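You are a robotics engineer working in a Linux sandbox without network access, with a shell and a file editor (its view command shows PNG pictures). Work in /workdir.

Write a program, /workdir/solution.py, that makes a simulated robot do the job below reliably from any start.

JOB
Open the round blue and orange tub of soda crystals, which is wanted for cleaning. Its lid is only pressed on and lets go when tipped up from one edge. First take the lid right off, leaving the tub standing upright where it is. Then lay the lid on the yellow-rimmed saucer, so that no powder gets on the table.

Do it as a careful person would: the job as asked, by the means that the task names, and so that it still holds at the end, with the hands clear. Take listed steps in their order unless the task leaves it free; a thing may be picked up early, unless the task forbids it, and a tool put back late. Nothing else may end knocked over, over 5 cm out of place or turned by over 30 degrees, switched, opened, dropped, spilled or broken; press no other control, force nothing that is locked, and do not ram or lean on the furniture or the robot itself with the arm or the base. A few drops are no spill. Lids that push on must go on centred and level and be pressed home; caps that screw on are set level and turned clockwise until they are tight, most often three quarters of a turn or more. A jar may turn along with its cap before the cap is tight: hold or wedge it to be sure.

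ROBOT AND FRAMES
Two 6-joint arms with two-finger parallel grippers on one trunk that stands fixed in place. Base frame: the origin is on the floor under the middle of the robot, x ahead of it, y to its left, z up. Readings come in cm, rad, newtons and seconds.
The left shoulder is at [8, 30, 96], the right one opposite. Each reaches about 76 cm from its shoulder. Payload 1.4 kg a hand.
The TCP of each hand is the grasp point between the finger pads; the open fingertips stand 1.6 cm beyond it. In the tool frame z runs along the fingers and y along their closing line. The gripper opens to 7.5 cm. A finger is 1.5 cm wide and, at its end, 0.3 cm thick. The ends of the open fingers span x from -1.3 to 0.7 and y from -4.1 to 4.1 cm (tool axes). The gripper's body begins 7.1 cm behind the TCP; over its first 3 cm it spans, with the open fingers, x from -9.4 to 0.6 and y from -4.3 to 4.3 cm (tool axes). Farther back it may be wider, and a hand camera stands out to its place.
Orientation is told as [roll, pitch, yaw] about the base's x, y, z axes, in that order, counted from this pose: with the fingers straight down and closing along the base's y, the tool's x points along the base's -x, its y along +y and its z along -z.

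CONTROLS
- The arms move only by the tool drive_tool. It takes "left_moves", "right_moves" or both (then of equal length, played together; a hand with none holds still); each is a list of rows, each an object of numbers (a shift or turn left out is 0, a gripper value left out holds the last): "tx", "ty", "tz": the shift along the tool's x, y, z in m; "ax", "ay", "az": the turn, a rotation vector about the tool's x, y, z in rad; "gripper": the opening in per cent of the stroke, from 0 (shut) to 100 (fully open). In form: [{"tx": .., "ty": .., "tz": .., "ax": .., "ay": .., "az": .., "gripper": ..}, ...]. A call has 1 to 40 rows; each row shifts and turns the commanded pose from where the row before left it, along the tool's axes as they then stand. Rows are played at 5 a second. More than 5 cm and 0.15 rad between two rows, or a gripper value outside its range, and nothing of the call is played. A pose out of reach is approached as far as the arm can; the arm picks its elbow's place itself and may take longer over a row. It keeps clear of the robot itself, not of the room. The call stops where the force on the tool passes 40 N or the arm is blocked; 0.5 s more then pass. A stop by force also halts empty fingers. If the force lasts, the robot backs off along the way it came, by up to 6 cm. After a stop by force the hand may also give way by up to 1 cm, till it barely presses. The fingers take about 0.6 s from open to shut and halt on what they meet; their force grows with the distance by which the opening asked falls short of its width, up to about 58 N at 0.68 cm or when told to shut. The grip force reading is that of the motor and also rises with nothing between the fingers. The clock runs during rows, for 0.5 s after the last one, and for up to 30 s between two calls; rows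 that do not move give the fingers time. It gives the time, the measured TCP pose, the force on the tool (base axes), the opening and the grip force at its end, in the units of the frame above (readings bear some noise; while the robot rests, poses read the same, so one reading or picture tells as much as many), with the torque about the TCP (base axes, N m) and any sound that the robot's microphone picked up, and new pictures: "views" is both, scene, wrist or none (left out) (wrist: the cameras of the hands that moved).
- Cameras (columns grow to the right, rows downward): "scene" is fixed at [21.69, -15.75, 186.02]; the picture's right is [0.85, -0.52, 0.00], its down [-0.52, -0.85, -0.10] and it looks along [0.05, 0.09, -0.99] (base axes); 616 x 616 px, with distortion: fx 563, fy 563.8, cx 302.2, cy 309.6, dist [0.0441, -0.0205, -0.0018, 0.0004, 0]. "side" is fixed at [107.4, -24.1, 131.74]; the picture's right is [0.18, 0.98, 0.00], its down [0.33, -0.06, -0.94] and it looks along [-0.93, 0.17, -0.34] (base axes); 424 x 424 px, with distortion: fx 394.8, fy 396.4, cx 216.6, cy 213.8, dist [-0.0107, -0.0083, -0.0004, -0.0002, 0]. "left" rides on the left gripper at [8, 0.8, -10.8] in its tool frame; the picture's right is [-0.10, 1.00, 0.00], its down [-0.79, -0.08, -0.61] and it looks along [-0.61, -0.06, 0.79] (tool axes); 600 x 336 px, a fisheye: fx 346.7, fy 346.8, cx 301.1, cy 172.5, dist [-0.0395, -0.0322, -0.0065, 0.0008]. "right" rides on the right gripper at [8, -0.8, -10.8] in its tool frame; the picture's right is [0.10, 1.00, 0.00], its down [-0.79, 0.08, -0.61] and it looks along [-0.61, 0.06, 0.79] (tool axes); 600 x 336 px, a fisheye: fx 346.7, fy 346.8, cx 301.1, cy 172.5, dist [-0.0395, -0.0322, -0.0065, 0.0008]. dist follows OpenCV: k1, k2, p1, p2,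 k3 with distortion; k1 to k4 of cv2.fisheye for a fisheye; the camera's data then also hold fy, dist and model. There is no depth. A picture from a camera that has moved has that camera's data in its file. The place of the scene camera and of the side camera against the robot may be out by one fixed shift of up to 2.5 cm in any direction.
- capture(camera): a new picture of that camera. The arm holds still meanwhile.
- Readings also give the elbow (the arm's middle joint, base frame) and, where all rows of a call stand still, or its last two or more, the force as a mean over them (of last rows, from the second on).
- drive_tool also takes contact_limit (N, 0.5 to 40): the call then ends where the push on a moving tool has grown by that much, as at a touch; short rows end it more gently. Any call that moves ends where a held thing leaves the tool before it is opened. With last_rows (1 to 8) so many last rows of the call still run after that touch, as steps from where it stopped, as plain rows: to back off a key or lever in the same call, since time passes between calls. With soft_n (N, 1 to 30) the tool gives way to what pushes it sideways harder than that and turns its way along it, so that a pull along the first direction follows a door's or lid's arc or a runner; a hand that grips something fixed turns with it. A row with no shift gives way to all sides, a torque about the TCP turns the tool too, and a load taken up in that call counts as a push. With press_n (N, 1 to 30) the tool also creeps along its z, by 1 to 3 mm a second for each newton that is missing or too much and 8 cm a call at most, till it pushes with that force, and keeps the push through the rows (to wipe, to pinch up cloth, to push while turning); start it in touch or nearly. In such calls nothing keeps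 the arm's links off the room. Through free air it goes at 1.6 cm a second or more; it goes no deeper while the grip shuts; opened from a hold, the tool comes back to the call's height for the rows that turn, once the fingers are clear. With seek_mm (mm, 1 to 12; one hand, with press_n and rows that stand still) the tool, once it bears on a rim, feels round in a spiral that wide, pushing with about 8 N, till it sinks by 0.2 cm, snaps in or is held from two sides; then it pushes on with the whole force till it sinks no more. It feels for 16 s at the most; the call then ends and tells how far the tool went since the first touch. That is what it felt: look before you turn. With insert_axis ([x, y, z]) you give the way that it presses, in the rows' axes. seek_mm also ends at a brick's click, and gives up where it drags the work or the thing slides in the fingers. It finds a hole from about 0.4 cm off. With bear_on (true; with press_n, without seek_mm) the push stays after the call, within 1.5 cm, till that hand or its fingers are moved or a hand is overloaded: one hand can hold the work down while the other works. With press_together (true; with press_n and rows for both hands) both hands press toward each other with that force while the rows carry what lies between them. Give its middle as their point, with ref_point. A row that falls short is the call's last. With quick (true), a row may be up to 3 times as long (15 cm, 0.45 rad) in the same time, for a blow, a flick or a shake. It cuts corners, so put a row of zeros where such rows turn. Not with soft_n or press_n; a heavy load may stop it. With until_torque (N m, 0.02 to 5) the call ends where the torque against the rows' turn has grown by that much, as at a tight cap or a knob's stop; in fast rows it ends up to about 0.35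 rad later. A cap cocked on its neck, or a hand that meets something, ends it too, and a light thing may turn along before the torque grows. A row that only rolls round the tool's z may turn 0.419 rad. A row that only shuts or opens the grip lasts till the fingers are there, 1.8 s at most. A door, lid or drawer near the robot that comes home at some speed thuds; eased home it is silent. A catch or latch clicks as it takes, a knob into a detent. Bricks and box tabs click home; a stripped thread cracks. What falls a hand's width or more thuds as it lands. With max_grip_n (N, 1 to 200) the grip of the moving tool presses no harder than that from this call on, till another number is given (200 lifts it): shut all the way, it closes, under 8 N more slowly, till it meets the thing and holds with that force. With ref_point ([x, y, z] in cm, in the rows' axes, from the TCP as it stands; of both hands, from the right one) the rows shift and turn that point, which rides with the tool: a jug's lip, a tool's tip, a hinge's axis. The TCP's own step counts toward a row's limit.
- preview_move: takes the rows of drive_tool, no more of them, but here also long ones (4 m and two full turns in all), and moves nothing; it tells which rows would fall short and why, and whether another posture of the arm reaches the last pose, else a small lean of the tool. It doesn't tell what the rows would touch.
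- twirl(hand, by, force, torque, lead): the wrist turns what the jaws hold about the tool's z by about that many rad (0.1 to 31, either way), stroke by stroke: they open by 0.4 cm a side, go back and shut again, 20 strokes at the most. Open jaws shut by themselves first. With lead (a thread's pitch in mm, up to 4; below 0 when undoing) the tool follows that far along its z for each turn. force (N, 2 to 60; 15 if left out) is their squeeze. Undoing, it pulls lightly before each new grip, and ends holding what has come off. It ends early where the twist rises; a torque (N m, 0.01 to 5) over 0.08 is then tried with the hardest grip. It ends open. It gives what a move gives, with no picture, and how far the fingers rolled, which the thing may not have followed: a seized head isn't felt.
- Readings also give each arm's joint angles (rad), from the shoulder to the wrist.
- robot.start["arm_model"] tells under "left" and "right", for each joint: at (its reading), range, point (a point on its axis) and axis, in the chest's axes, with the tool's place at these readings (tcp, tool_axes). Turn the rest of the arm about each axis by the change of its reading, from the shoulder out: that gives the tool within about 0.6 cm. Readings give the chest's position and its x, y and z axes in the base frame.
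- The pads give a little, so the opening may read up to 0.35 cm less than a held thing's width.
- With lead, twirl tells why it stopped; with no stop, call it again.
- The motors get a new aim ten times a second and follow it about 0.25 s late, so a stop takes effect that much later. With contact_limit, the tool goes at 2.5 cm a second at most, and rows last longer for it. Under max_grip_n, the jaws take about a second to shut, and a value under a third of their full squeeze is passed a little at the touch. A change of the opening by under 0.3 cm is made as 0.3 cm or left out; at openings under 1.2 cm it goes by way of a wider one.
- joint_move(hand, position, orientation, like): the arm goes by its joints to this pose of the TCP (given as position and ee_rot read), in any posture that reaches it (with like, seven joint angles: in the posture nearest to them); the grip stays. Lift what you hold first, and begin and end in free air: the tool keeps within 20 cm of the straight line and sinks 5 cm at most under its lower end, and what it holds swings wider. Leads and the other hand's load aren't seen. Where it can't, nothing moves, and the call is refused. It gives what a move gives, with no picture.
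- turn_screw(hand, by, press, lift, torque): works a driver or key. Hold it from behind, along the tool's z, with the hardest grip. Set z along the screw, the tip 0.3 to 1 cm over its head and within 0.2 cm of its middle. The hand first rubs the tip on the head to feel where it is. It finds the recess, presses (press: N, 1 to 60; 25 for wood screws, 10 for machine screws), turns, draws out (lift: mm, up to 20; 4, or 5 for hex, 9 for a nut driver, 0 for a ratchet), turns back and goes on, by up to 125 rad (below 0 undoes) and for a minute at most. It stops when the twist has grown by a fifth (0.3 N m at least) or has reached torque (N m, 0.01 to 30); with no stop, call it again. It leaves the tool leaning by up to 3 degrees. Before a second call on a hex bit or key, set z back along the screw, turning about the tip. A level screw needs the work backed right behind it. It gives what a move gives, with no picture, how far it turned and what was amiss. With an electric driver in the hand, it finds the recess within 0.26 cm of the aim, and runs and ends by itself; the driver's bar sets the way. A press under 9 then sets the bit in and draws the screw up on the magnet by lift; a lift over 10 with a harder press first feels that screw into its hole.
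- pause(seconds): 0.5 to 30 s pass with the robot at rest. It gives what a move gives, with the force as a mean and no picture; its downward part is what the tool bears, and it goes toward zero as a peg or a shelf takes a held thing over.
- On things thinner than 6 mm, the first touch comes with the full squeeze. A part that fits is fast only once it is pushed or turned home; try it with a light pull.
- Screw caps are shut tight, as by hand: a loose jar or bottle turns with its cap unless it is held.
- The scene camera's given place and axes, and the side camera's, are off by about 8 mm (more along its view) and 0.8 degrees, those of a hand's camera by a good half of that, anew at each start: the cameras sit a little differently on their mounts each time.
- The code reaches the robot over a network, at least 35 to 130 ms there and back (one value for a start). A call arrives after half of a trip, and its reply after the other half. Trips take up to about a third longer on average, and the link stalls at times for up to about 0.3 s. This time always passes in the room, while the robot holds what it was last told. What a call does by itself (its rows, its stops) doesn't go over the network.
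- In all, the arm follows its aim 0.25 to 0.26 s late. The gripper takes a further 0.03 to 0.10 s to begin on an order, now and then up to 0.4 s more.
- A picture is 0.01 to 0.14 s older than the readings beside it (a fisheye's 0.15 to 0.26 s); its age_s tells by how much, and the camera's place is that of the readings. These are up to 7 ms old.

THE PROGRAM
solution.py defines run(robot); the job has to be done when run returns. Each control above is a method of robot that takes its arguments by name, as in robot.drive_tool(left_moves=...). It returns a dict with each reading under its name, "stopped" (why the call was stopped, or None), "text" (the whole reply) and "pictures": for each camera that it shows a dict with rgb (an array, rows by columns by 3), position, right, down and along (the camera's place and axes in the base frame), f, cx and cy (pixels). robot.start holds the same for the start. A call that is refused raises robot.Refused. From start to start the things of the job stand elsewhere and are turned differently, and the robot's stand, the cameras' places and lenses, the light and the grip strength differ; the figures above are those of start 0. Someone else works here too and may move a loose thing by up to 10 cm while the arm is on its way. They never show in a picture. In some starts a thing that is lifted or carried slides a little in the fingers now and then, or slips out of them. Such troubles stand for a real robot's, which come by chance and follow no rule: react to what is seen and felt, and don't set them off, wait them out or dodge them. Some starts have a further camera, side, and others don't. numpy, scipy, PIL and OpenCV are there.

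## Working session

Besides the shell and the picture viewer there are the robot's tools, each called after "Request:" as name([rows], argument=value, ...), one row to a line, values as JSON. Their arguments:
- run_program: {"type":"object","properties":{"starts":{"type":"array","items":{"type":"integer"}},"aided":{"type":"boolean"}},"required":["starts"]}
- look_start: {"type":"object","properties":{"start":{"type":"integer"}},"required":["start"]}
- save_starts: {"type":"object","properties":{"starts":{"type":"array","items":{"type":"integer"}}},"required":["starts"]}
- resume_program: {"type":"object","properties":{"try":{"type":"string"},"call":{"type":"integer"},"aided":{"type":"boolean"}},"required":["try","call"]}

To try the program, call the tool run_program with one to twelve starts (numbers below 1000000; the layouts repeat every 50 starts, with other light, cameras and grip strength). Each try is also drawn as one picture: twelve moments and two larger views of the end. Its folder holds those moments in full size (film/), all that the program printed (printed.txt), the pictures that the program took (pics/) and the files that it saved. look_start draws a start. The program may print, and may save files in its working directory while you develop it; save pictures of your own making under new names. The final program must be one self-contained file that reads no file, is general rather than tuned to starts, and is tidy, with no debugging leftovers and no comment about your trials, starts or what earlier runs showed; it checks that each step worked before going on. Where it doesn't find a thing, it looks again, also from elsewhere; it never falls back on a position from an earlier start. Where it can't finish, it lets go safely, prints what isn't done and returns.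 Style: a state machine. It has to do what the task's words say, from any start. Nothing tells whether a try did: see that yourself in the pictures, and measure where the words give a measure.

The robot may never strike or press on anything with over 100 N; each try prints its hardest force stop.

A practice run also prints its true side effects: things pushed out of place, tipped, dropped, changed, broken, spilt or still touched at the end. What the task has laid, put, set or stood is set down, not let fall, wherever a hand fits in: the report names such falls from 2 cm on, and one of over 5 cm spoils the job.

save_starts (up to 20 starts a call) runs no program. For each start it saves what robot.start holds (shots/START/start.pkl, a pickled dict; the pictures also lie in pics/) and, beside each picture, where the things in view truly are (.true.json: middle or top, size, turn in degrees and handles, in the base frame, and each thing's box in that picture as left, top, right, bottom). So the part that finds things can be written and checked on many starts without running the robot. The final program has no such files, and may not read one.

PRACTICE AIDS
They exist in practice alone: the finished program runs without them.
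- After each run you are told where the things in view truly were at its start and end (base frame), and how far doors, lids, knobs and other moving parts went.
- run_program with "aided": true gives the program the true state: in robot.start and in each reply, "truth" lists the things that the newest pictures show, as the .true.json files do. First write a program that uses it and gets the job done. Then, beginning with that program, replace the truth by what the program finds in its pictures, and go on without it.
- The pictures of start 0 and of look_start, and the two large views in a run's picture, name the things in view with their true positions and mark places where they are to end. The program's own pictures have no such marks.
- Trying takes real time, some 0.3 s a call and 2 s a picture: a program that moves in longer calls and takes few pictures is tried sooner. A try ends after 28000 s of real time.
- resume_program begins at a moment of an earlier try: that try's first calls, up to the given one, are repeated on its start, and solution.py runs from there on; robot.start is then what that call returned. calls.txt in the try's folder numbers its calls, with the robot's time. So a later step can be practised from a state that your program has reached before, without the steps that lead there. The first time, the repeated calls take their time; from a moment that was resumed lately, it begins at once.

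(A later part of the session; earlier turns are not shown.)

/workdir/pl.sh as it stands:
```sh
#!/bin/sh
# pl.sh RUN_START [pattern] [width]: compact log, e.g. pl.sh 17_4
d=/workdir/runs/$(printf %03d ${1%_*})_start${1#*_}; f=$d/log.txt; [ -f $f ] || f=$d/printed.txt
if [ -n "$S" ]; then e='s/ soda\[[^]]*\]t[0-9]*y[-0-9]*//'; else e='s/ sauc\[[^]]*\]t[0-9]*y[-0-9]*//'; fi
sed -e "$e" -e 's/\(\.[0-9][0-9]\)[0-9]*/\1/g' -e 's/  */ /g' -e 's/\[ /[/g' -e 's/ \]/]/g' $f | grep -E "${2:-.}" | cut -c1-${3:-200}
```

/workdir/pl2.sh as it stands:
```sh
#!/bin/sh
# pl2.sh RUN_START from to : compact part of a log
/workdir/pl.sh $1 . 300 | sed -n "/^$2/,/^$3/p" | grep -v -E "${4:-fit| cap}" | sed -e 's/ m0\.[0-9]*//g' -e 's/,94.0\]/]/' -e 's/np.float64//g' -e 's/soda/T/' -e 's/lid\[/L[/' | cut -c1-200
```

```bash
cd /workdir && ./pl.sh 50_278 . 300 | sed -n '/^put_back/,$p' | grep -v -E "discs|marks" | sed -e 's/soda/T/; s/lid\[/L[/; s/np.float64//g' | cut -c1-160 | grep -v -E "^ #[0-9]+ t.*\| r" | head -60
```

```text
put_back
recover
survey
 #99 cap scene T[44.4,-15.6,94.0]t0y-159 L[41.3,-19.3,99.3]t11y-163
sight_lid
 PLAN [41.66 -18.2 96.47] [39.38 7.92 87.27] left in -82 hd -82 dip 2 s-1.00 off[0. 0. 4.11]
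 #100 t156 | l [37.14 -3.86 114.29] e[0.16 0.13 0.39] w7.50 F[2 1 2] m0.35 T[44.4,-15.6,94.0]t0y-159 L[41.3,-19.3,99.3]t11y-163
 #101 cap left T[44.4,-15.6,94.0]t0y-159 L[41.3,-19.3,99.3]t11y-163
 fit lid [40.66 -19.84 100.41] d[0.63 -0.53 -0.86] n[-9.7 -6.61] 217 0.99
 fit tub [40.75 -19.96 100.35] d[0.08 -0.13 -0.06] n[-9.8 -6.48] 224 0.75
 fit body [45.35 -17.22 98.46] d[2.11 -1.8 -3.22] n[-2.47 3.5] 72 0.88
 fit body [40.46 -20. 100.39] d[-0.21 -0.17 -0.02] n[-7.88 -6.31] 10 0.14
 seating [0. 0. 0.] [0. 0. 0.]
 fit tub [46.52 -17.67 96.91] d[1.45 -0.75 -2.3] n[0.32 8.52] 96 0.28
 fit tub [40.74 -19.95 100.36] d[0.71 -0.65 -0.92] n[-9.78 -6.48] 225 0.76
 fit tub [44.81 -16.53 103.81] d[0.3 -0.1 -0.01] n[0.85 -1.57] 81 0.23
 fit tub [43.42 -15.33 100.98] d[-0.3 0.14 0.14] n[-4.03 3.78] 114 0.36
 locate [38.48 -21.45 101.84]
 PLAN [41.66 -18.2 96.47] [39.38 7.92 87.27] left in -90 hd -90 dip 2 s-1.00 off[-3.17 -3.25 5.37]
 #102 t162 | l [35.64 -6.56 115.25] e[-0.06 0.19 0.1] w2.97 F[-4 3 -2] m0.32 T[44.4,-15.6,94.0]t0y-159 L[41.3,-19.3,99.3]t11y-163
 #103 cap left T[44.4,-15.6,94.0]t0y-159 L[41.3,-19.3,99.3]t11y-163
 fit lid [40.86 -20.07 100.79] d[-0.33 0.45 0.21] n[-9.3 -6.01] 276 1.00
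 fit tub [40.87 -20.09 100.78] d[0.01 -0.02 -0.01] n[-9.3 -5.95] 282 0.79
 fit body [45.67 -17.41 98.4] d[3.05 -1.32 -3.88] n[-2.65 5.53] 71 0.88
 fit body [40.84 -20.17 100.81] d[-0.02 -0.1 0.02] n[-8.16 -5.69] 9 0.11
 seating [0. 0. 0.] [0. 0. 0.]
 fit tub [40.87 -20.09 100.78] d[-0.32 0.42 0.2] n[-9.31 -5.95] 282 0.79
 fit tub [40.86 -20.09 100.78] d[0.67 -1.49 -0.85] n[-9.3 -5.96] 282 0.79
 fit tub [39.71 -16.71 102.89] d[-0.28 -0.26 -0.1] n[-11.32 -9.7] 162 0.46
 fit tub [40.87 -20.09 100.78] d[2.69 -2.93 -1.8] n[-9.31 -5.95] 282 0.79
 locate [38.58 -21.56 101.6]
 #104 t168 | l [38.75 -13.52 101.95] e[-0.05 0.28 0.74] w2.94 F[-4 5 2] m0.39 T[44.4,-15.6,94.0]t0y-158 L[41.3,-19.4,99.3]t11y-162
pinch
 #105 cap left T[44.4,-15.6,94.0]t0y-158 L[41.3,-19.4,99.3]t11y-162
 fit tub [41.09 -25.08 100.37] d[2.38 -3.61 -0.38] n[-8.21 -7.07] 52 0.37
 fit tub [40.65 -20.33 100.72] d[0.1 -0.54 -0.38] n[-8.84 -7.27] 55 0.35
 fit tub [41.58 -24.65 100.39] d[0.93 -2.33 -0.3] n[-8.92 -7.51] 54 0.31
 fit tub [41.17 -27.26 100.07] d[3.62 -5.03 -0.08] n[-8.24 -6.52] 41 0.28
 locate None
! pinch: the tub and its lid are not where they were
recover
 #106 t170 | l [38.75 -13.52 101.96] e[-0.05 0.28 0.75] w2.97 F[-4 3 1] m0.39 T[44.4,-15.6,94.0]t0y-158 L[41.3,-19.4,99.3]t11y-162
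 #107 t171 | l [38.85 -13.52 101.91] e[0.01 0.04 1.77] w2.94 F[-2 2 3] m0.39 T[44.4,-15.6,94.0]t0y-158 L[41.3,-19.5,99.3]t11y-162
 #108 t172 | l [38.81 -13.57 101.88] e[0.13 0.04 2.26] w2.94 F[-2 2 4] m0.39 T[44.4,-15.6,94.0]t0y-158 L[41.3,-19.5,99.3]t11y-162
 #109 t173 | l [38.81 -13.56 101.87] e[0.1 -0.04 2.39] w2.94 F[-2 1 4] m0.39 T[44.4,-15.6,94.0]t0y-158 L[41.3,-19.5,99.3]t11y-162
 #110 t174 | l [38.77 -13.6 101.85] e[0.14 -0.06 2.45] w2.94 F[-1 1 4] m0.39 T[44.4,-15.6,94.0]t0y-158 L[41.3,-19.6,99.3]t11y-162
 #111 t176 | l [38.52 -10.56 100.63] e[0.21 -0.27 -0.38] w2.97 F[6 -4 -2] m0.35 T[44.4,-15.6,94.0]t0y-158 L[41.3,-19.5,99.3]t13y-163
survey
 #115 cap scene T[44.4,-15.6,94.0]t0y-158 L[41.3,-19.5,99.3]t13y-163
sight_lid
 PLAN [41.66 -18.2 96.47] [39.38 7.92 87.27] left in -75 hd -75 dip 2 s-1.00 off[-3.08 -3.36 5.13]
 #116 t187 | l [34.06 -11.73 111.57] e[0.13 0.2 0.47] w7.50 F[3 -2 2] m0.64 T[44.4,-15.6,94.0]t0y-158 L[41.3,-19.5,99.3]t13y-163
 #117 cap left T[44.4,-15.6,94.0]t0y-158 L[41.3,-19.5,99.3]t13y-163
 fit lid [40.82 -20.2 100.88] d[-0.21 0.3 0.25] n[-9.4 -8.21] 274 1.00
 fit tub [40.82 -20.2 100.87] d[0.01 -0.01 -0.] n[-9.41 -8.19] 286 0.81
 fit body [40.84 -20.28 100.95] d[0.02 -0.08 0.07] n[-9.92 -7.88] 10 0.13
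 seating [0. 0. 0.] [0. 0. 0.]
 fit tub [40.82 -20.2 100.87] d[-0.2 0.29 0.25] n[-9.41 -8.19] 286 0.81
 locate [39.09 -21.71 101.22]
 PLAN [41.66 -18.2 96.47] [39.38 7.92 87.27] left in -75 hd -75 dip 2 s-1.00 off[-2.57 -3.52 4.75]
```

```bash
cd /workdir && ./pl2.sh 50_278 lift put_back | cut -c1-175 | head -30;  ./pl2.sh 50_278 put_back survey | head; grep -n -A3 -m1 '^put_back' runs/050_start278/log.txt | cut -c1-250; ./pl2.sh 50_279 lift sight_lid | cut -c1-175 | head -40
```

```text
lift
 #79 t112 | r [43.05 -19.45 105.06] e[-0.1 0.01 -0.57] w0.76 F[1 0 -2] T[44.6,-15.3]t0y-159 L[42.6,-17.5,105.7]t5y-159
carry
 #80 t116 | r [39.24 5.26 105.47] e[-0.15 -0.24 -0.44] w0.76 F[-3 -2 1] T[44.6,-15.3]t0y-159 L[38.9,7.2,106.5]t3y-161
 #81 t118 | r [39.4 5.51 101.35] e[0.12 -0.03 0.24] w0.76 F[0 -2 3] T[44.6,-15.3]t0y-159 L[39.1,7.4,102.4]t3y-161
! carry: the saucer is not where it was
recover
bring_back
 #83 t122 | r [43.15 -19.38 105.1] e[0.05 0.06 -0.18] w0.76 F[0 1 2] T[44.6,-15.3]t0y-159 L[42.7,-17.3,105.7]t6y-159
 discs [(array([36.8, 7.2]), 6.75, 1.36, 11), (array([46.8, -17.8]), 6.5, 1.22, 39), (array([26.5, -39.8]), 5.0, 0.62, 0)]
carry
 #85 t127 | r [39.22 5.3 105.56] e[-0.16 -0.21 -0.34] w0.76 F[0 -1 0] T[44.6,-15.3]t0y-159 L[38.9,7.2,106.5]t4y-161
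 #86 t128 | r [39.46 5.5 101.57] e[0.14 -0.03 0.3] w0.76 F[1 -1 2] T[44.6,-15.3]t0y-159 L[39.2,7.4,102.6]t3y-161
! carry: the saucer is not where it was
recover
bring_back
 #88 t133 | r [43.24 -19.41 105.04] e[0.13 0.04 -0.24] w0.76 F[2 1 -2] T[44.6,-15.3]t0y-159 L[42.8,-17.3,105.6]t6y-159
put_back
put_back
 #89 t137 | r [43.07 -19.39 99.4] e[0.23 0.03 1.2] w0.76 F[0 0 5] T[44.6,-15.3]t0y-159 L[42.5,-17.2,100.1]t4y-158
recover
 #90 t138 | r [43.14 -19.39 100.05] e[0.31 0.02 1.81] w2.90 F[0 0 6] T[44.6,-15.3]t0y-159 L[42.5,-17.2,99.9]t3y-158
 #91 t139 | r [43.15 -19.25 100.02] e[0.21 -0. 2.63] w2.88 F[1 0 6] T[44.6,-15.3]t0y-159 L[42.5,-17.2,99.9]t3y-158
 #92 t140 | r [43.18 -19.44 100.01] e[0.16 0.1 2.68] w2.88 F[0 1 8] T[44.6,-15.3]t0y-159 L[42.5,-17.2,99.9]t3y-158
 #93 t141 | r [43.13 -19.28 100.01] e[0.18 -0.04 2.69] w2.88 F[0 -1 8] T[44.6,-15.3]t0y-159 L[42.5,-17.2,99.9]t3y-158
 #94 t142 | r [43.17 -19.34 100.02] e[0.15 0.12 2.69] w2.88 F[-1 0 8] T[44.6,-15.3]t0y-159 L[42.5,-17.2,99.9]t3y-158
 #95 t144 | r [39.51 -23.75 98.31] e[0.22 0.06 -0.07] w2.94 F[2 0 -2] T[44.4,-15.6]t0y-159 L[41.3,-19.3,99.3]t11y-163
survey
167:put_back
168-  #89 t137 | r [ 43.07 -19.39  99.4 ] e[0.23 0.03 1.2 ] w0.76 F[0 0 5] m0.22 soda[44.6,-15.3,94.0]t0y-159 lid[42.5,-17.2,100.1]t4y-158 sauc[38.9,5.6,89.5]t0y161
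169-recover
170-  #90 t138 | r [ 43.14 -19.39 100.05] e[0.31 0.02 1.81] w2.90 F[0 0 6] m0.21 soda[44.6,-15.3,94.0]t0y-159 lid[42.5,-17.2,99.9]t3y-158 sauc[38.9,5.6,89.5]t0y161
lift
 #57 t94 | l [56.31 -15.68 106.22] e[0.26 -0.03 -1.7] w0.80 F[1 0 -3] T[58.0,-21.1]t0y-36 L[57.4,-18.8,104.7]t5y-39
carry
 #58 t98 | l [67.05 9.89 106.54] e[0.17 -0.4 -1.1] w0.78 F[5 -1 0] T[58.0,-21.1]t0y-36 L[69.9,7.6,105.1]t5y5
 #59 t99 | l [66.87 10.38 103.29] e[-0.16 -0.32 0.68] w0.80 F[0 0 2] T[58.0,-21.1]t0y-36 L[69.7,8.1,101.9]t5y6
! carry: the saucer is not where it was
recover
bring_back
 #61 t104 | l [56. -15.46 107.84] e[-0.02 0.21 0.59] w0.78 F[-6 3 0] T[58.0,-21.1]t0y-36 L[57.1,-18.6,106.5]t4y-38
 discs [(array([68.2, 8.5]), 6.75, 1.31, 12), (array([55.8, -23.5]), 6.62, 1.02, 106)]
carry
 #63 t109 | l [66.98 9.93 106.69] e[0.1 -0.36 -0.95] w0.78 F[6 -2 -1] T[58.0,-21.1]t0y-36 L[69.8,7.7,105.2]t6y6
 #64 t111 | l [66.94 10.46 103.4] e[-0.11 -0.22 0.63] w0.78 F[0 0 2] T[58.0,-21.1]t0y-36 L[69.8,8.2,102.1]t4y6
! carry: the saucer is not where it was
recover
bring_back
 #66 t116 | l [56.1 -15.45 107.86] e[0.08 0.22 0.62] w0.78 F[-5 2 0] T[58.0,-21.1]t0y-36 L[57.2,-18.6,106.4]t5y-38
put_back
 #67 t120 | l [56.16 -15.58 101.45] e[0.25 0.18 1.72] w0.78 F[0 0 2] T[58.0,-21.1]t0y-36 L[57.3,-18.7,100.2]t4y-38
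recover
 #68 t121 | l [56.14 -15.58 101.3] e[0.23 0.18 1.58] w2.98 F[0 -1 2] T[58.0,-21.1]t0y-36 L[57.3,-18.6,99.7]t3y-38
 #69 t122 | l [56.07 -15.56 99.88] e[-0.12 0.01 0.68] w2.98 F[3 -2 -1] T[58.0,-21.1]t0y-36 L[57.3,-18.6,99.6]t8y-38
 #70 t124 | l [54.61 -10.45 99.81] e[0.2 -0.3 -0.96] w2.98 F[5 -3 -2] T[58.0,-21.1]t0y-36 L[57.1,-17.9,99.5]t9y-38
survey
 #71 t129 | l [34.28 29.67 106.89] e[0.48 -0.24 -0.14] w2.98 F[2 -1 2] | r [33.75 -29.86 106.87] e[-0.03 0. -0.15] w7.50 F[1 0 1] T[58.0,-21.1]t0y-36 L[57.1,-17.9,99.5]t9y-38
 discs [(array([68.2, 8.5]), 6.75, 1.31, 11), (array([56.2, -20.]), 6.25, 1.11, 105)]
sight_lid
lift
 #85 t158 | l [55.85 -15.94 107.14] e[0.08 -0.02 -1.53] w0.72 F[0 0 -2] T[58.2,-21.4]t0y-37 L[57.2,-18.1,105.5]t5y-39
carry
 #86 t162 | l [67.3 9.83 106.57] e[0.18 -0.33 -1.21] w0.72 F[6 -1 -2] T[58.2,-21.4]t0y-37 L[69.4,8.1,105.1]t5y-9
 #87 t163 | l [66.99 10.16 103.39] e[-0.16 -0.28 0.5] w0.72 F[1 1 2] T[58.2,-21.4]t0y-37 L[69.1,8.4,102.1]t3y-9
 locate [68.1 9.23 91.]
 #89 t165 | l [66.39 10.17 99.75] e[0.08 -0.07 0.59] w0.72 F[0 0 1] T[58.2,-21.4]t0y-37 L[68.6,8.6,98.5]t3y-9
 locate [68.06 9.02 91.02]
 #91 t166 | l [66.23 10.03 96.86] e[0.02 0.09 0.57] w0.72 F[-2 1 3] T[58.2,-21.4]t0y-37 L[68.5,8.6,95.7]t3y-9
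line_up
 #92 t168 | l [66.29 10.08 95.06] e[-0.12 0.06 -0.9] w0.72 F[2 0 -2] T[58.2,-21.4]t0y-37 L[68.2,8.7,93.2]t17y-8
 marks [68.15 8.5 93.44] 0.79
 marks [68.55 8.5 89.24] 0.65
```

```bash
cd /workdir && wc -l src/*.py && cat mk.sh && cat src/a_head.py && cat src/b_vis.py
```

```text
  117 src/a_head.py
  362 src/b_vis.py
  254 src/c_kin.py
  242 src/d_plan.py
  414 src/e_job.py
 1389 total
#!/bin/sh
# mk.sh [extra files]: build solution.py; no extras = the final form
cd /workdir && cat src/a_head.py src/b_vis.py src/c_kin.py src/d_plan.py src/e_job.py "$@" > solution.py && python3 -m py_compile solution.py && wc -l solution.py
"""Open the tub of soda crystals and lay its lid on the saucer.

The tub is wider than a gripper opens, and a hand on the lid only holds the lid shut. So
both hands clamp the tub's wall between their fingertips, and one of them opens its jaws
under the lid's skirt: the lower finger stays on the wall while the upper one tips the lid
up. One hand then pinches the rim of the loose lid, carries it over and lays it down.

Lengths are in cm, angles in rad, forces in N.
"""
from collections import namedtuple
from contextlib import suppress
from dataclasses import dataclass

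import cv2
import numpy as np
from scipy.ndimage import map_coordinates
from scipy.optimize import least_squares
from scipy.spatial.transform import Rotation

# The things. Heights on the tub count from the top of its lid.
LID_RADIUS, LID_HEIGHT = 5.9, 0.88
RING_INNER, RING_OUTER, RING_DEPTH = 4.3, 4.95, 0.14  # the blue ring printed on the lid
TUB_HEIGHT, TUB_TOP_RADIUS, TUB_FOOT_RADIUS = 11.1, 5.53, 4.99
LABEL_TOP, LABEL_BOTTOM = 1.47, 10.77
SAUCER_RADIUS, SAUCER_HEIGHT = 7.0, 1.9

# The robot.
HANDS = ("left", "right")
JOINTS = [0, 1, 3, 4, 5, 6]
STIFFNESS = np.array([80.0, 80.0, 80.0, 15.0, 15.0, 15.0])  # N m / rad
FRICTION_LAG = np.array([4, 11, 7, 7, 6, 4]) / 1000  # how far a moving joint trails its aim
LEAST_BEND = 0.15  # an elbow that is straighter than this does not follow its aim
STROKE = 7.5
TIP = np.array([-0.15, 0.0, 1.55])  # middle of the fingers' ends, tool axes
TIP_HALF_WIDTH = 0.6
# A finger's outline in the hand camera's view, tool axes, y counted from its pad.
FINGER = np.array([[0.6, 2.24, -5.0], [0.6, 1.55, -3.3], [0.6, 0.76, -1.5], [0.6, 0.26, 1.1],
                   [0.47, 0.15, 1.53], [0.47, 0.0, 1.53], [-0.79, 0.0, 1.3], [-2.55, 0.0, -1.0],
                   [-3.78, 0.0, -3.0]])
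# Balls (tool axes, radius) that stand for the fingertips, the camera, the motor and the body.
HULL = np.array([[*TIP, 1], [8, 0, -10.8, 2.4], [-4.4, 0, -13, 3], [-4.4, 0, -18, 3]]
                + [[x, y, z, 0.3] for x in (0.4, -9.2) for y in (-4, 4) for z in (-7.3, -10)])
# The outline of a lid that is pinched by its rim, tool axes.
HELD_LID = np.array([[6.3 * np.sin(t), y, 4.5 + 6.3 * np.cos(t)]
                     for t in np.linspace(0, 2 * np.pi, 24) for y in (-0.9, 0.9)])
FINGERS_DOWN = np.diag([-1.0, 1.0, -1.0])
UP = np.array([0.0, 0.0, 1.0])

NEAR, FAR = 2.5, 8.0  # how far from its guessed place a hand's camera looks for a thing
SURVEY_HEIGHT = 95.0  # about the height at which the fixed cameras look for things
MOST_SETBACKS = 8


class Setback(Exception):
    """A step did not work out."""


# ---------------------------------------------------------------- geometry

def unit(v):
    v = np.asarray(v, float)
    return v / np.linalg.norm(v, axis=-1, keepdims=True)


def turn(vector):
    return cv2.Rodrigues(np.asarray(vector, float))[0]


def turn_vector(matrix):
    return Rotation.from_matrix(matrix).as_rotvec()


def heading(azimuth):
    return np.array([np.cos(azimuth), np.sin(azimuth), 0.0])


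def azimuth_of(v):
    return np.arctan2(v[1], v[0])


def level(v):
    return v * [1, 1, 0]


def flat_distance(a, b):
    return float(np.hypot(a[0] - b[0], a[1] - b[1]))


def lattice(xs, ys, zs):
    return np.stack(np.meshgrid(xs, ys, zs), -1).reshape(-1, 3)


def spokes(normal, count):
    """Unit vectors all round the given normal."""
    a = unit(np.cross([0.0, 1.0, 0.0], normal))
    t = np.linspace(0, 2 * np.pi, count, endpoint=False)
    return np.outer(np.cos(t), a) + np.outer(np.sin(t), np.cross(normal, a))


def side_grip(azimuth, dip, side):
    """Tool axes with the fingers one above the other, dipping below the horizontal."""
    z = heading(azimuth) * np.cos(dip) - UP * np.sin(dip)
    y = side * unit(UP - z * z[2])
    return np.column_stack([np.cross(y, z), y, z])


def level_grip(azimuth, dip):
    """Tool axes with the fingers side by side, dipping below the horizontal."""
    z, y = heading(azimuth) * np.cos(dip) - UP * np.sin(dip), heading(azimuth + np.pi / 2)
    return np.column_stack([np.cross(y, z), y, z])


def wall_radius(depth):
    """The tub's radius this far under the top of its lid."""
    return np.interp(depth, [0.4, TUB_HEIGHT], [TUB_TOP_RADIUS, TUB_FOOT_RADIUS])


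# ---------------------------------------------------------------- seeing

class Picture:
    """A picture with its camera model; `hidden` marks pixels covered by the own fingers."""

    def __init__(self, data):
        self.rgb = np.asarray(data["rgb"], np.float32)
        self.position = np.array(data["position"], float)
        self.axes = np.array([data["right"], data["down"], data["along"]], float)
        self.focal = np.array([data["f"], data.get("fy", data["f"])])
        self.centre = np.array([data["cx"], data["cy"]])
        self.dist = np.r_[data.get("dist", []), np.zeros(5)]
        self.fisheye = data.get("model") == "fisheye"
        self.darkest = self.rgb.min(2)
        self.hidden = np.zeros(self.darkest.shape, np.uint8)
        self.channels = {}

    def project(self, points):
        x, y, z = np.moveaxis((np.asarray(points) - self.position) @ self.axes.T, -1, 0)
        d = self.dist
        if self.fisheye:
            r = np.hypot(x, y) + 1e-9
            t = np.minimum(np.arctan2(r, z), 1.2)
            k = t * np.polyval([d[3], d[2], d[1], d[0], 1.0], t * t) / r
            u, v = x * k, y * k
        else:
            x, y = (np.clip(a / np.maximum(z, 1e-3), -1.2, 1.2) for a in (x, y))
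            r2 = x * x + y * y
            k = np.polyval([d[4], d[1], d[0], 1.0], r2)
            u = x * k + 2 * d[2] * x * y + d[3] * (r2 + 2 * x * x)
            v = y * k + d[2] * (r2 + 2 * y * y) + 2 * d[3] * x * y
        return np.stack([u, v], -1) * self.focal + self.centre

    def shows(self, pixels):
        height, width = self.hidden.shape
        inside = np.all((pixels > 2) & (pixels < [width - 3, height - 3]), axis=-1)
        return inside & (sample(self.hidden, pixels, 0) == 0)

    def channel(self, weights):
        if weights not in self.channels:
            self.channels[weights] = cv2.GaussianBlur(self.rgb @ np.float32(weights), (0, 0), 0.7)
        return self.channels[weights]

    def hide(self, points):
        hull = cv2.convexHull(np.int32(self.project(points)))
        cv2.fillConvexPoly(self.hidden, hull, 1)
        cv2.polylines(self.hidden, [hull], True, 1, 7)


YELLOW, RED, GREEN, REDDISH = (0, 1, -1), (1, 0, 0), (0, 1, 0), (1.5, -1, -0.5)


def sample(image, pixels, order=1):
    return map_coordinates(image, [pixels[..., 1], pixels[..., 0]], order=order, mode="nearest")


@dataclass
class Disc:
    """A bright disc with a yellowish rim, as it appears on a level plane."""
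    centre: np.ndarray
    radius: float
    score: float
    band: float  # how far the rim's colour reaches inward: high on the lid, nil on the saucer
    eye: np.ndarray

    def placed(self, radius):
        """Where its middle is if it really has this radius."""
        return self.eye + (self.centre - self.eye) * radius / self.radius

    def at_height(self, height):
        """Where its middle is if it really lies at this height."""
        return self.placed(self.radius * (height - self.eye[2]) / (self.centre[2] - self.eye[2]))


def find_discs(picture, height, cell=0.25):
    """The discs in a picture, best first, from a plan view of the plane at this height."""
    xs, ys = np.arange(15, 105, cell), np.arange(-60, 60, cell)
    grid = np.stack(np.meshgrid(xs, ys, [height]), -1)[:, :, 0]
    pixels = picture.project(grid)
    seen = picture.shows(pixels).astype(np.float32)
    green, yellow = (sample(picture.channel(c), pixels) for c in (GREEN, YELLOW))
    darkest = sample(cv2.GaussianBlur(picture.darkest, (0, 0), 1.5), pixels)
    white = np.percentile(darkest[seen > 0], 99.7) if seen.any() else 255.0
    bright = np.clip((darkest - 0.72 * white) / (0.18 * white + 1), 0, 1) * seen
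    gy, gx = np.gradient(green)
    soft = seen / (np.hypot(gx, gy) + 3)
    ridge = np.clip((yellow - cv2.GaussianBlur(yellow, (0, 0), 4)) / 8, -1, 1) * seen
    size = int(8.5 / cell)
    ox, oy = np.meshgrid(*[np.arange(-size, size + 1) * cell] * 2)
    rho = np.hypot(ox, oy) + 1e-6

    def spread(image, kernel, total):
        return cv2.filter2D(np.float32(image), -1, np.float32(kernel / total.sum()),
                            borderType=cv2.BORDER_CONSTANT)

    radii = np.arange(5.0, 8.0, 0.125)
    middle = spread(bright, rho < 3.8, rho < 3.8)
    scores = []
    for radius in radii:
        ring, rim = (np.exp(-((rho - r) / cell) ** 2) for r in (radius, radius - 0.25))
        edge = -spread(gx * soft, ring * ox / rho, ring) - spread(gy * soft, ring * oy / rho, ring)
        scores.append((edge + 0.6 * spread(ridge, rim, rim)) * (0.3 + 0.7 * middle))
    scores = np.array(scores)
    best, discs = scores.max(0), []
    while best.max() > 0.5 and len(discs) < 4:
        row, col = np.unravel_index(best.argmax(), best.shape)
        centre, radius = grid[row, col], radii[scores[:, row, col].argmax()]
        rings = centre + spokes(UP, 48) * radius * np.array([0.4, 0.6, 0.89, 0.92])[:, None, None]
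        tint = np.median(sample(picture.channel(YELLOW), picture.project(rings)), axis=1)
        discs.append(Disc(centre, radius, best.max(), tint[2:].mean() - tint[:2].mean(),
                          picture.position))
        best[np.linalg.norm(grid - centre, axis=-1) < 8] = 0
    return discs


# Steps of colour round a centre: the colour, a radius with more of it and one with less.
LID_MARKS = ((YELLOW, 5.6, 4.62), (YELLOW, 5.6, 6.2), (YELLOW, 3.9, 4.62))
SAUCER_MARKS = ((YELLOW, 6.85, 7.5), (YELLOW, 6.85, 6.3), (GREEN, 6.7, 7.5))


def find_marks(picture, marks, guess, normal, span):
    """The place level with a guess where such marks show best, and how well, from 0 to 1."""
    line = np.arange(-span, span + 0.01, 0.2)
    places = guess + lattice(line, line, [0])
    steps = []
    for colour, *radii in marks:
        more, less = (picture.project(places[:, None] + r * spokes(normal, 36)) for r in radii)
        step = sample(picture.channel(colour), more) - sample(picture.channel(colour), less)
        steps.append(step / (np.abs(step) + 10) * picture.shows(more) * picture.shows(less))
    scores = np.mean(steps, axis=(0, 2))
    return places[scores.argmax()], scores.max()


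def find_lid(picture, guess, normal, span):
    """Where a fixed camera shows the lid's rim and printed ring, level with a guess, or None."""
    lid, score = find_marks(picture, LID_MARKS, guess, normal, span)
    return lid if score > 0.28 else None


def lid_stray(picture, saucer, height, normal=UP):
    """How far from the saucer's middle the lid shows, being at this height over it, or None."""
    lid = find_lid(picture, saucer + height * UP, normal, FAR)
    if lid is None:
        return None
    picture.hide(lid + (LID_RADIUS - 0.3) * spokes(normal, 24) - 0.3 * UP)
    saucer, score = find_marks(picture, SAUCER_MARKS, lid - height * UP, UP, 6.0)
    return level(lid - saucer) if score > 0.2 else None


@dataclass
class Fit:
    """A round thing: the middle of its top, its axis, and how much of its outline was found."""
    top: np.ndarray
    normal: np.ndarray
    found: int
    share: float


def circle_edge(centre, radius, normal, keep, inward, colour):
    """An outline: points, tangents, the way to the side with more of `colour`, and the colour."""
    rays = spokes(normal, len(keep))
    inner = inward[0] * -rays + inward[1] * normal
    return centre + radius * rays, np.cross(normal, rays), inner, keep, colour


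def upright_edges(eye, top, normal, depths, radii, colour, sign):
    """The two sides of a standing round body as seen from `eye`."""
    away = eye - top - normal * ((eye - top) @ normal)
    cosine = np.clip(radii / np.linalg.norm(away), 0, 0.99)[:, None]
    across = np.cross(normal, unit(away))
    edges = []
    for side in (1, -1):
        rays = cosine * unit(away) + side * np.sqrt(1 - cosine ** 2) * across
        points = top - np.outer(depths, normal) + radii[:, None] * rays
        edges.append((points, np.tile(normal, (len(depths), 1)), -sign * rays,
                      np.ones(len(depths), bool), colour))
    return edges


def lid_outline(eye, top, normal):
    facing, above = spokes(normal, 90) @ (eye - top), (eye - top) @ normal
    near, far = facing > LID_RADIUS + 1, facing < LID_RADIUS - 1
    upper = far & (above > 1.2) | near & (above < 0.2)
    depths, ring = np.linspace(0.2, 0.7, 4), top - RING_DEPTH * normal
    ring_shows = np.full(90, above > max(4, 0.27 * facing.max()))
    return [circle_edge(top - LID_HEIGHT * normal, LID_RADIUS, normal, near, (0, 1), YELLOW),
            circle_edge(top, LID_RADIUS, normal, upper, (0, -1), YELLOW),
            circle_edge(ring, RING_OUTER, normal, ring_shows, (-1, 0), YELLOW),
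            circle_edge(ring, RING_INNER, normal, ring_shows, (1, 0), YELLOW),
            *upright_edges(eye, top, normal, depths, np.full(4, LID_RADIUS), YELLOW, 1)]


def body_outline(eye, top, normal):
    facing, above = spokes(normal, 90) @ (eye - top), (eye - top) @ normal
    near = facing > LID_RADIUS + 1.5
    depths = np.linspace(2.2 + 0.08 * max(above, 0), 9.8, 22)
    return [circle_edge(top - LABEL_TOP * normal, wall_radius(LABEL_TOP), normal,
                        near & (above < 0.45 * facing - 3), (0, 1), RED),
            circle_edge(top - LABEL_BOTTOM * normal, wall_radius(LABEL_BOTTOM), normal, near,
                        (0, -1), RED),
            *upright_edges(eye, top, normal, depths, wall_radius(depths), REDDISH, -1)]


def saucer_outline(eye, top, normal):
    return [circle_edge(top, SAUCER_RADIUS, normal, np.ones(90, bool), (1, 0), GREEN)]


def contrast(picture, outline, top, normal, shifts):
    """How well the picture's colours agree with an outline, for each of its shifts."""
    total = np.zeros(len(shifts))
    for points, _, inward, keep, colour in outline(picture.position, top, normal):
        if keep.any():
            some = np.flatnonzero(keep)[::keep.sum() // 12 + 1]
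            inner, outer = (picture.project(points[some] + side * inward[some] + shifts[:, None])
                            for side in (0.35, -0.35))
            step = sample(picture.channel(colour), inner, 0) - sample(picture.channel(colour), outer, 0)
            agreement = np.tanh(step / 40) * (picture.shows(inner) & picture.shows(outer))
            total += agreement.mean(1) * keep.sum() ** 0.25
    return total


def candidates(picture, outline, top, normal, span):
    """The few places within `span` of a guess where an outline suits the picture best."""
    along = unit(top - picture.position)
    across = np.arange(-span, span + 0.01, 0.4)
    shifts = lattice(across, across, across[1::3]) @ np.vstack([spokes(along, 4)[:2], along])
    shifts = shifts[np.abs(shifts[:, 2]) < 4.5]
    scores = contrast(picture, outline, top, normal, shifts)
    for _ in range(4):
        shift = shifts[scores.argmax()]
        scores[np.linalg.norm(shifts - shift, axis=1) < 2] = -np.inf
        yield top + shift


def fit_outline(picture, outline, top, normal=UP, reach=(14, 8, 4, 3), slack=1.0, lean=0.06):
    """Pull a model's outline on to the picture's edges, searching `reach` pixels per round."""
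    tilts = spokes(normal, 4)[:2]
    state = np.r_[top, 0.0, 0.0]

    def edges(x):
        return outline(picture.position, x[:3], unit(normal + x[3:] @ tilts))

    for span in reach:
        steps = np.arange(-span - 1.5, span + 1.51, 0.5)
        normals, hits, usable, visible = [], [], [], 0
        for points, tangents, inward, keep, colour in edges(state):
            pixels = picture.project(points)
            along = unit(picture.project(points + 0.02 * tangents) - pixels + 1e-9)
            out = along[:, ::-1] * [1, -1]
            inner = picture.project(points + 0.02 * inward) - pixels
            out *= np.where((out * inner).sum(1) > 0, -1, 1)[:, None]
            profile = sample(picture.channel(colour), pixels[:, None] + out[:, None] * steps[:, None])
            drop, offsets = profile[:, :-4] - profile[:, 4:], steps[2:-2]
            at = (drop * (1 - 0.4 * np.abs(offsets) / span))[:, 1:-1].argmax(1) + 1
            before, peak, after = (drop[np.arange(len(at)), at + k] for k in (-1, 0, 1))
            fine = np.clip(0.25 * (before - after) / np.minimum(before - 2 * peak + after, -1e-6),
                           -0.5, 0.5)
            hit = pixels + out * (offsets[at] + fine)[:, None]
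            keep = keep & picture.shows(pixels)
            glare = (peak <= 10) & (sample(picture.darkest, pixels) > 230)
            visible += keep @ np.where(glare, 0.3, 1.0)
            normals.append(out)
            hits.append(hit)
            usable.append(keep & picture.shows(hit) & (peak > 10))
        usable = np.concatenate(usable)
        if usable.sum() < 15:
            return Fit(state[:3], normal, 0, 0.0)
        normals, hits = np.vstack(normals)[usable], np.vstack(hits)[usable]

        def misfit(x):
            points = np.vstack([edge[0] for edge in edges(x)])[usable]
            return np.r_[((picture.project(points) - hits) * normals).sum(1),
                         (x[:3] - top) / slack, x[3:] / lean]

        result = least_squares(misfit, state, loss="cauchy", f_scale=max(0.7, span / 4),
                               x_scale=[1, 1, 1, 0.1, 0.1], max_nfev=12)
        state = result.x
    found = int((np.abs(result.fun[:-5]) < 1.5).sum())
    return Fit(state[:3], unit(normal + state[3:] @ tilts), found, found / visible)


def search(picture, outline, top, normal, span):
    """The best fit of an outline within `span` of a guess, or None."""
    fits = [fit_outline(picture, outline, top, normal)] if span <= NEAR else []
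    places = candidates(picture, outline, top, normal, span)
    while len(fits) < 4 and not any(fit.share > 0.8 and fit.found > 30 for fit in fits):
        fits.append(fit_outline(picture, outline, next(places), normal))
    best = max(fits, key=lambda fit: fit.share * fit.found)
    expected = np.linalg.norm(best.top - top) < 1.2 and best.normal @ normal > np.cos(0.06)
    return best if best.found > 30 and best.share > (0.45 if expected else 0.65) else None


class Seating:
    """How the lid lies on the tub: its shift from its seat, and its axis less the tub's."""

    def __init__(self, shift=(0, 0, 0), slope=(0, 0, 0)):
        self.shift, self.slope = np.array(shift, float), np.array(slope, float)

    def overhang(self, ahead):
        """How far it is shifted toward a hand that comes this way."""
        return -self.shift @ ahead

    def outline(self, eye, top, normal):
        return (lid_outline(eye, top, unit(normal + self.slope))
                + body_outline(eye, top - self.shift, normal))


def seating(picture, top, normal, span):
    """How a loose lid lies; it is taken to sit square unless the picture speaks against that."""
    lid = search(picture, lid_outline, top, normal, span)
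    if lid is None:
        raise Setback("the lid is not on the tub")
    if fit_outline(picture, Seating().outline, lid.top, lid.normal).share < 0.8:
        body = search(picture, body_outline, lid.top, normal, 3.5)
        if body and abs((lid.top - body.top) @ normal) < 1.2:
            return Seating(lid.top - body.top, lid.normal - body.normal)
    body = fit_outline(picture, body_outline, lid.top, lid.normal, (6, 4, 3), slack=0.4, lean=0.05)
    slope = lid.normal - body.normal
    tilt = np.linalg.norm(slope)
    if tilt > 0.04 and body.share > 0.7 and np.linalg.norm(lid.top - body.top) < 1.5:
        return Seating(LID_RADIUS * tilt * UP + 0.15 * unit(slope), slope)  # an edge is on the rim
    return Seating()


def lid_rise(picture, body):
    """How far the skirt on the camera's side stands above its seat on this tub; nan if unseen."""
    rays = spokes(body.normal, 120)
    rays = rays[rays @ (picture.position - body.top) > LID_RADIUS + 3]
    rises = np.arange(-0.4, 3.0, 0.04)
    skirt = body.top + LID_RADIUS * rays[:, None] + np.outer(rises - LID_HEIGHT, body.normal)
    pixels = picture.project(skirt)
    yellow = sample(picture.channel(YELLOW), pixels)
    yellow *= np.minimum.accumulate(picture.shows(pixels), axis=1)
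    peak = yellow.max(1)
    strong = peak > max(25, 0.5 * peak.max())
    lowest = (yellow > 0.55 * peak[:, None]).argmax(1)
    return np.median(rises[lowest[strong]]) if strong.sum() > 4 else np.nan


def body_shift(picture, top, normal, way):
    """How far the tub's body has moved along this way from its given place."""
    grid = lattice(np.arange(-1.0, 4.0, 0.3), [-0.4, 0, 0.4], np.linspace(-0.5, 0.5, 5))
    shifts = grid @ [way, np.cross(UP, way), UP]
    return grid[contrast(picture, body_outline, top, normal, shifts).argmax(), 0]


def finger_match(picture, position, axes, width, shifts):
    """How well the fingers' outline lies on edges if the camera is shifted so (tool axes)."""
    steps = np.diff(FINGER, axis=0)
    counts = np.ceil(np.linalg.norm(steps, axis=1) * 1.5 + 1).astype(int)
    points = np.vstack([a + np.outer((np.arange(n) + 0.5) / n, step)
                        for a, step, n in zip(FINGER, steps, counts)]) + [0, width / 2, 0]
    points, tangents = (np.vstack([v, v * [1, -1, 1]]) @ axes.T
                        for v in (points, np.repeat(unit(steps), counts, axis=0)))
    points = points + position
    along = unit(picture.project(points + 0.02 * tangents) - picture.project(points))
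    pixels = picture.project(points - (shifts @ axes.T)[:, None])
    edge = 0.0
    for colour in (RED, GREEN):
        gy, gx = np.gradient(cv2.GaussianBlur(np.sqrt(picture.channel(colour)), (0, 0), 0.8))
        edge += np.abs(sample(gx, pixels) * along[:, 1] - sample(gy, pixels) * along[:, 0])
    return (edge / (edge + 0.6)).mean(1)
```

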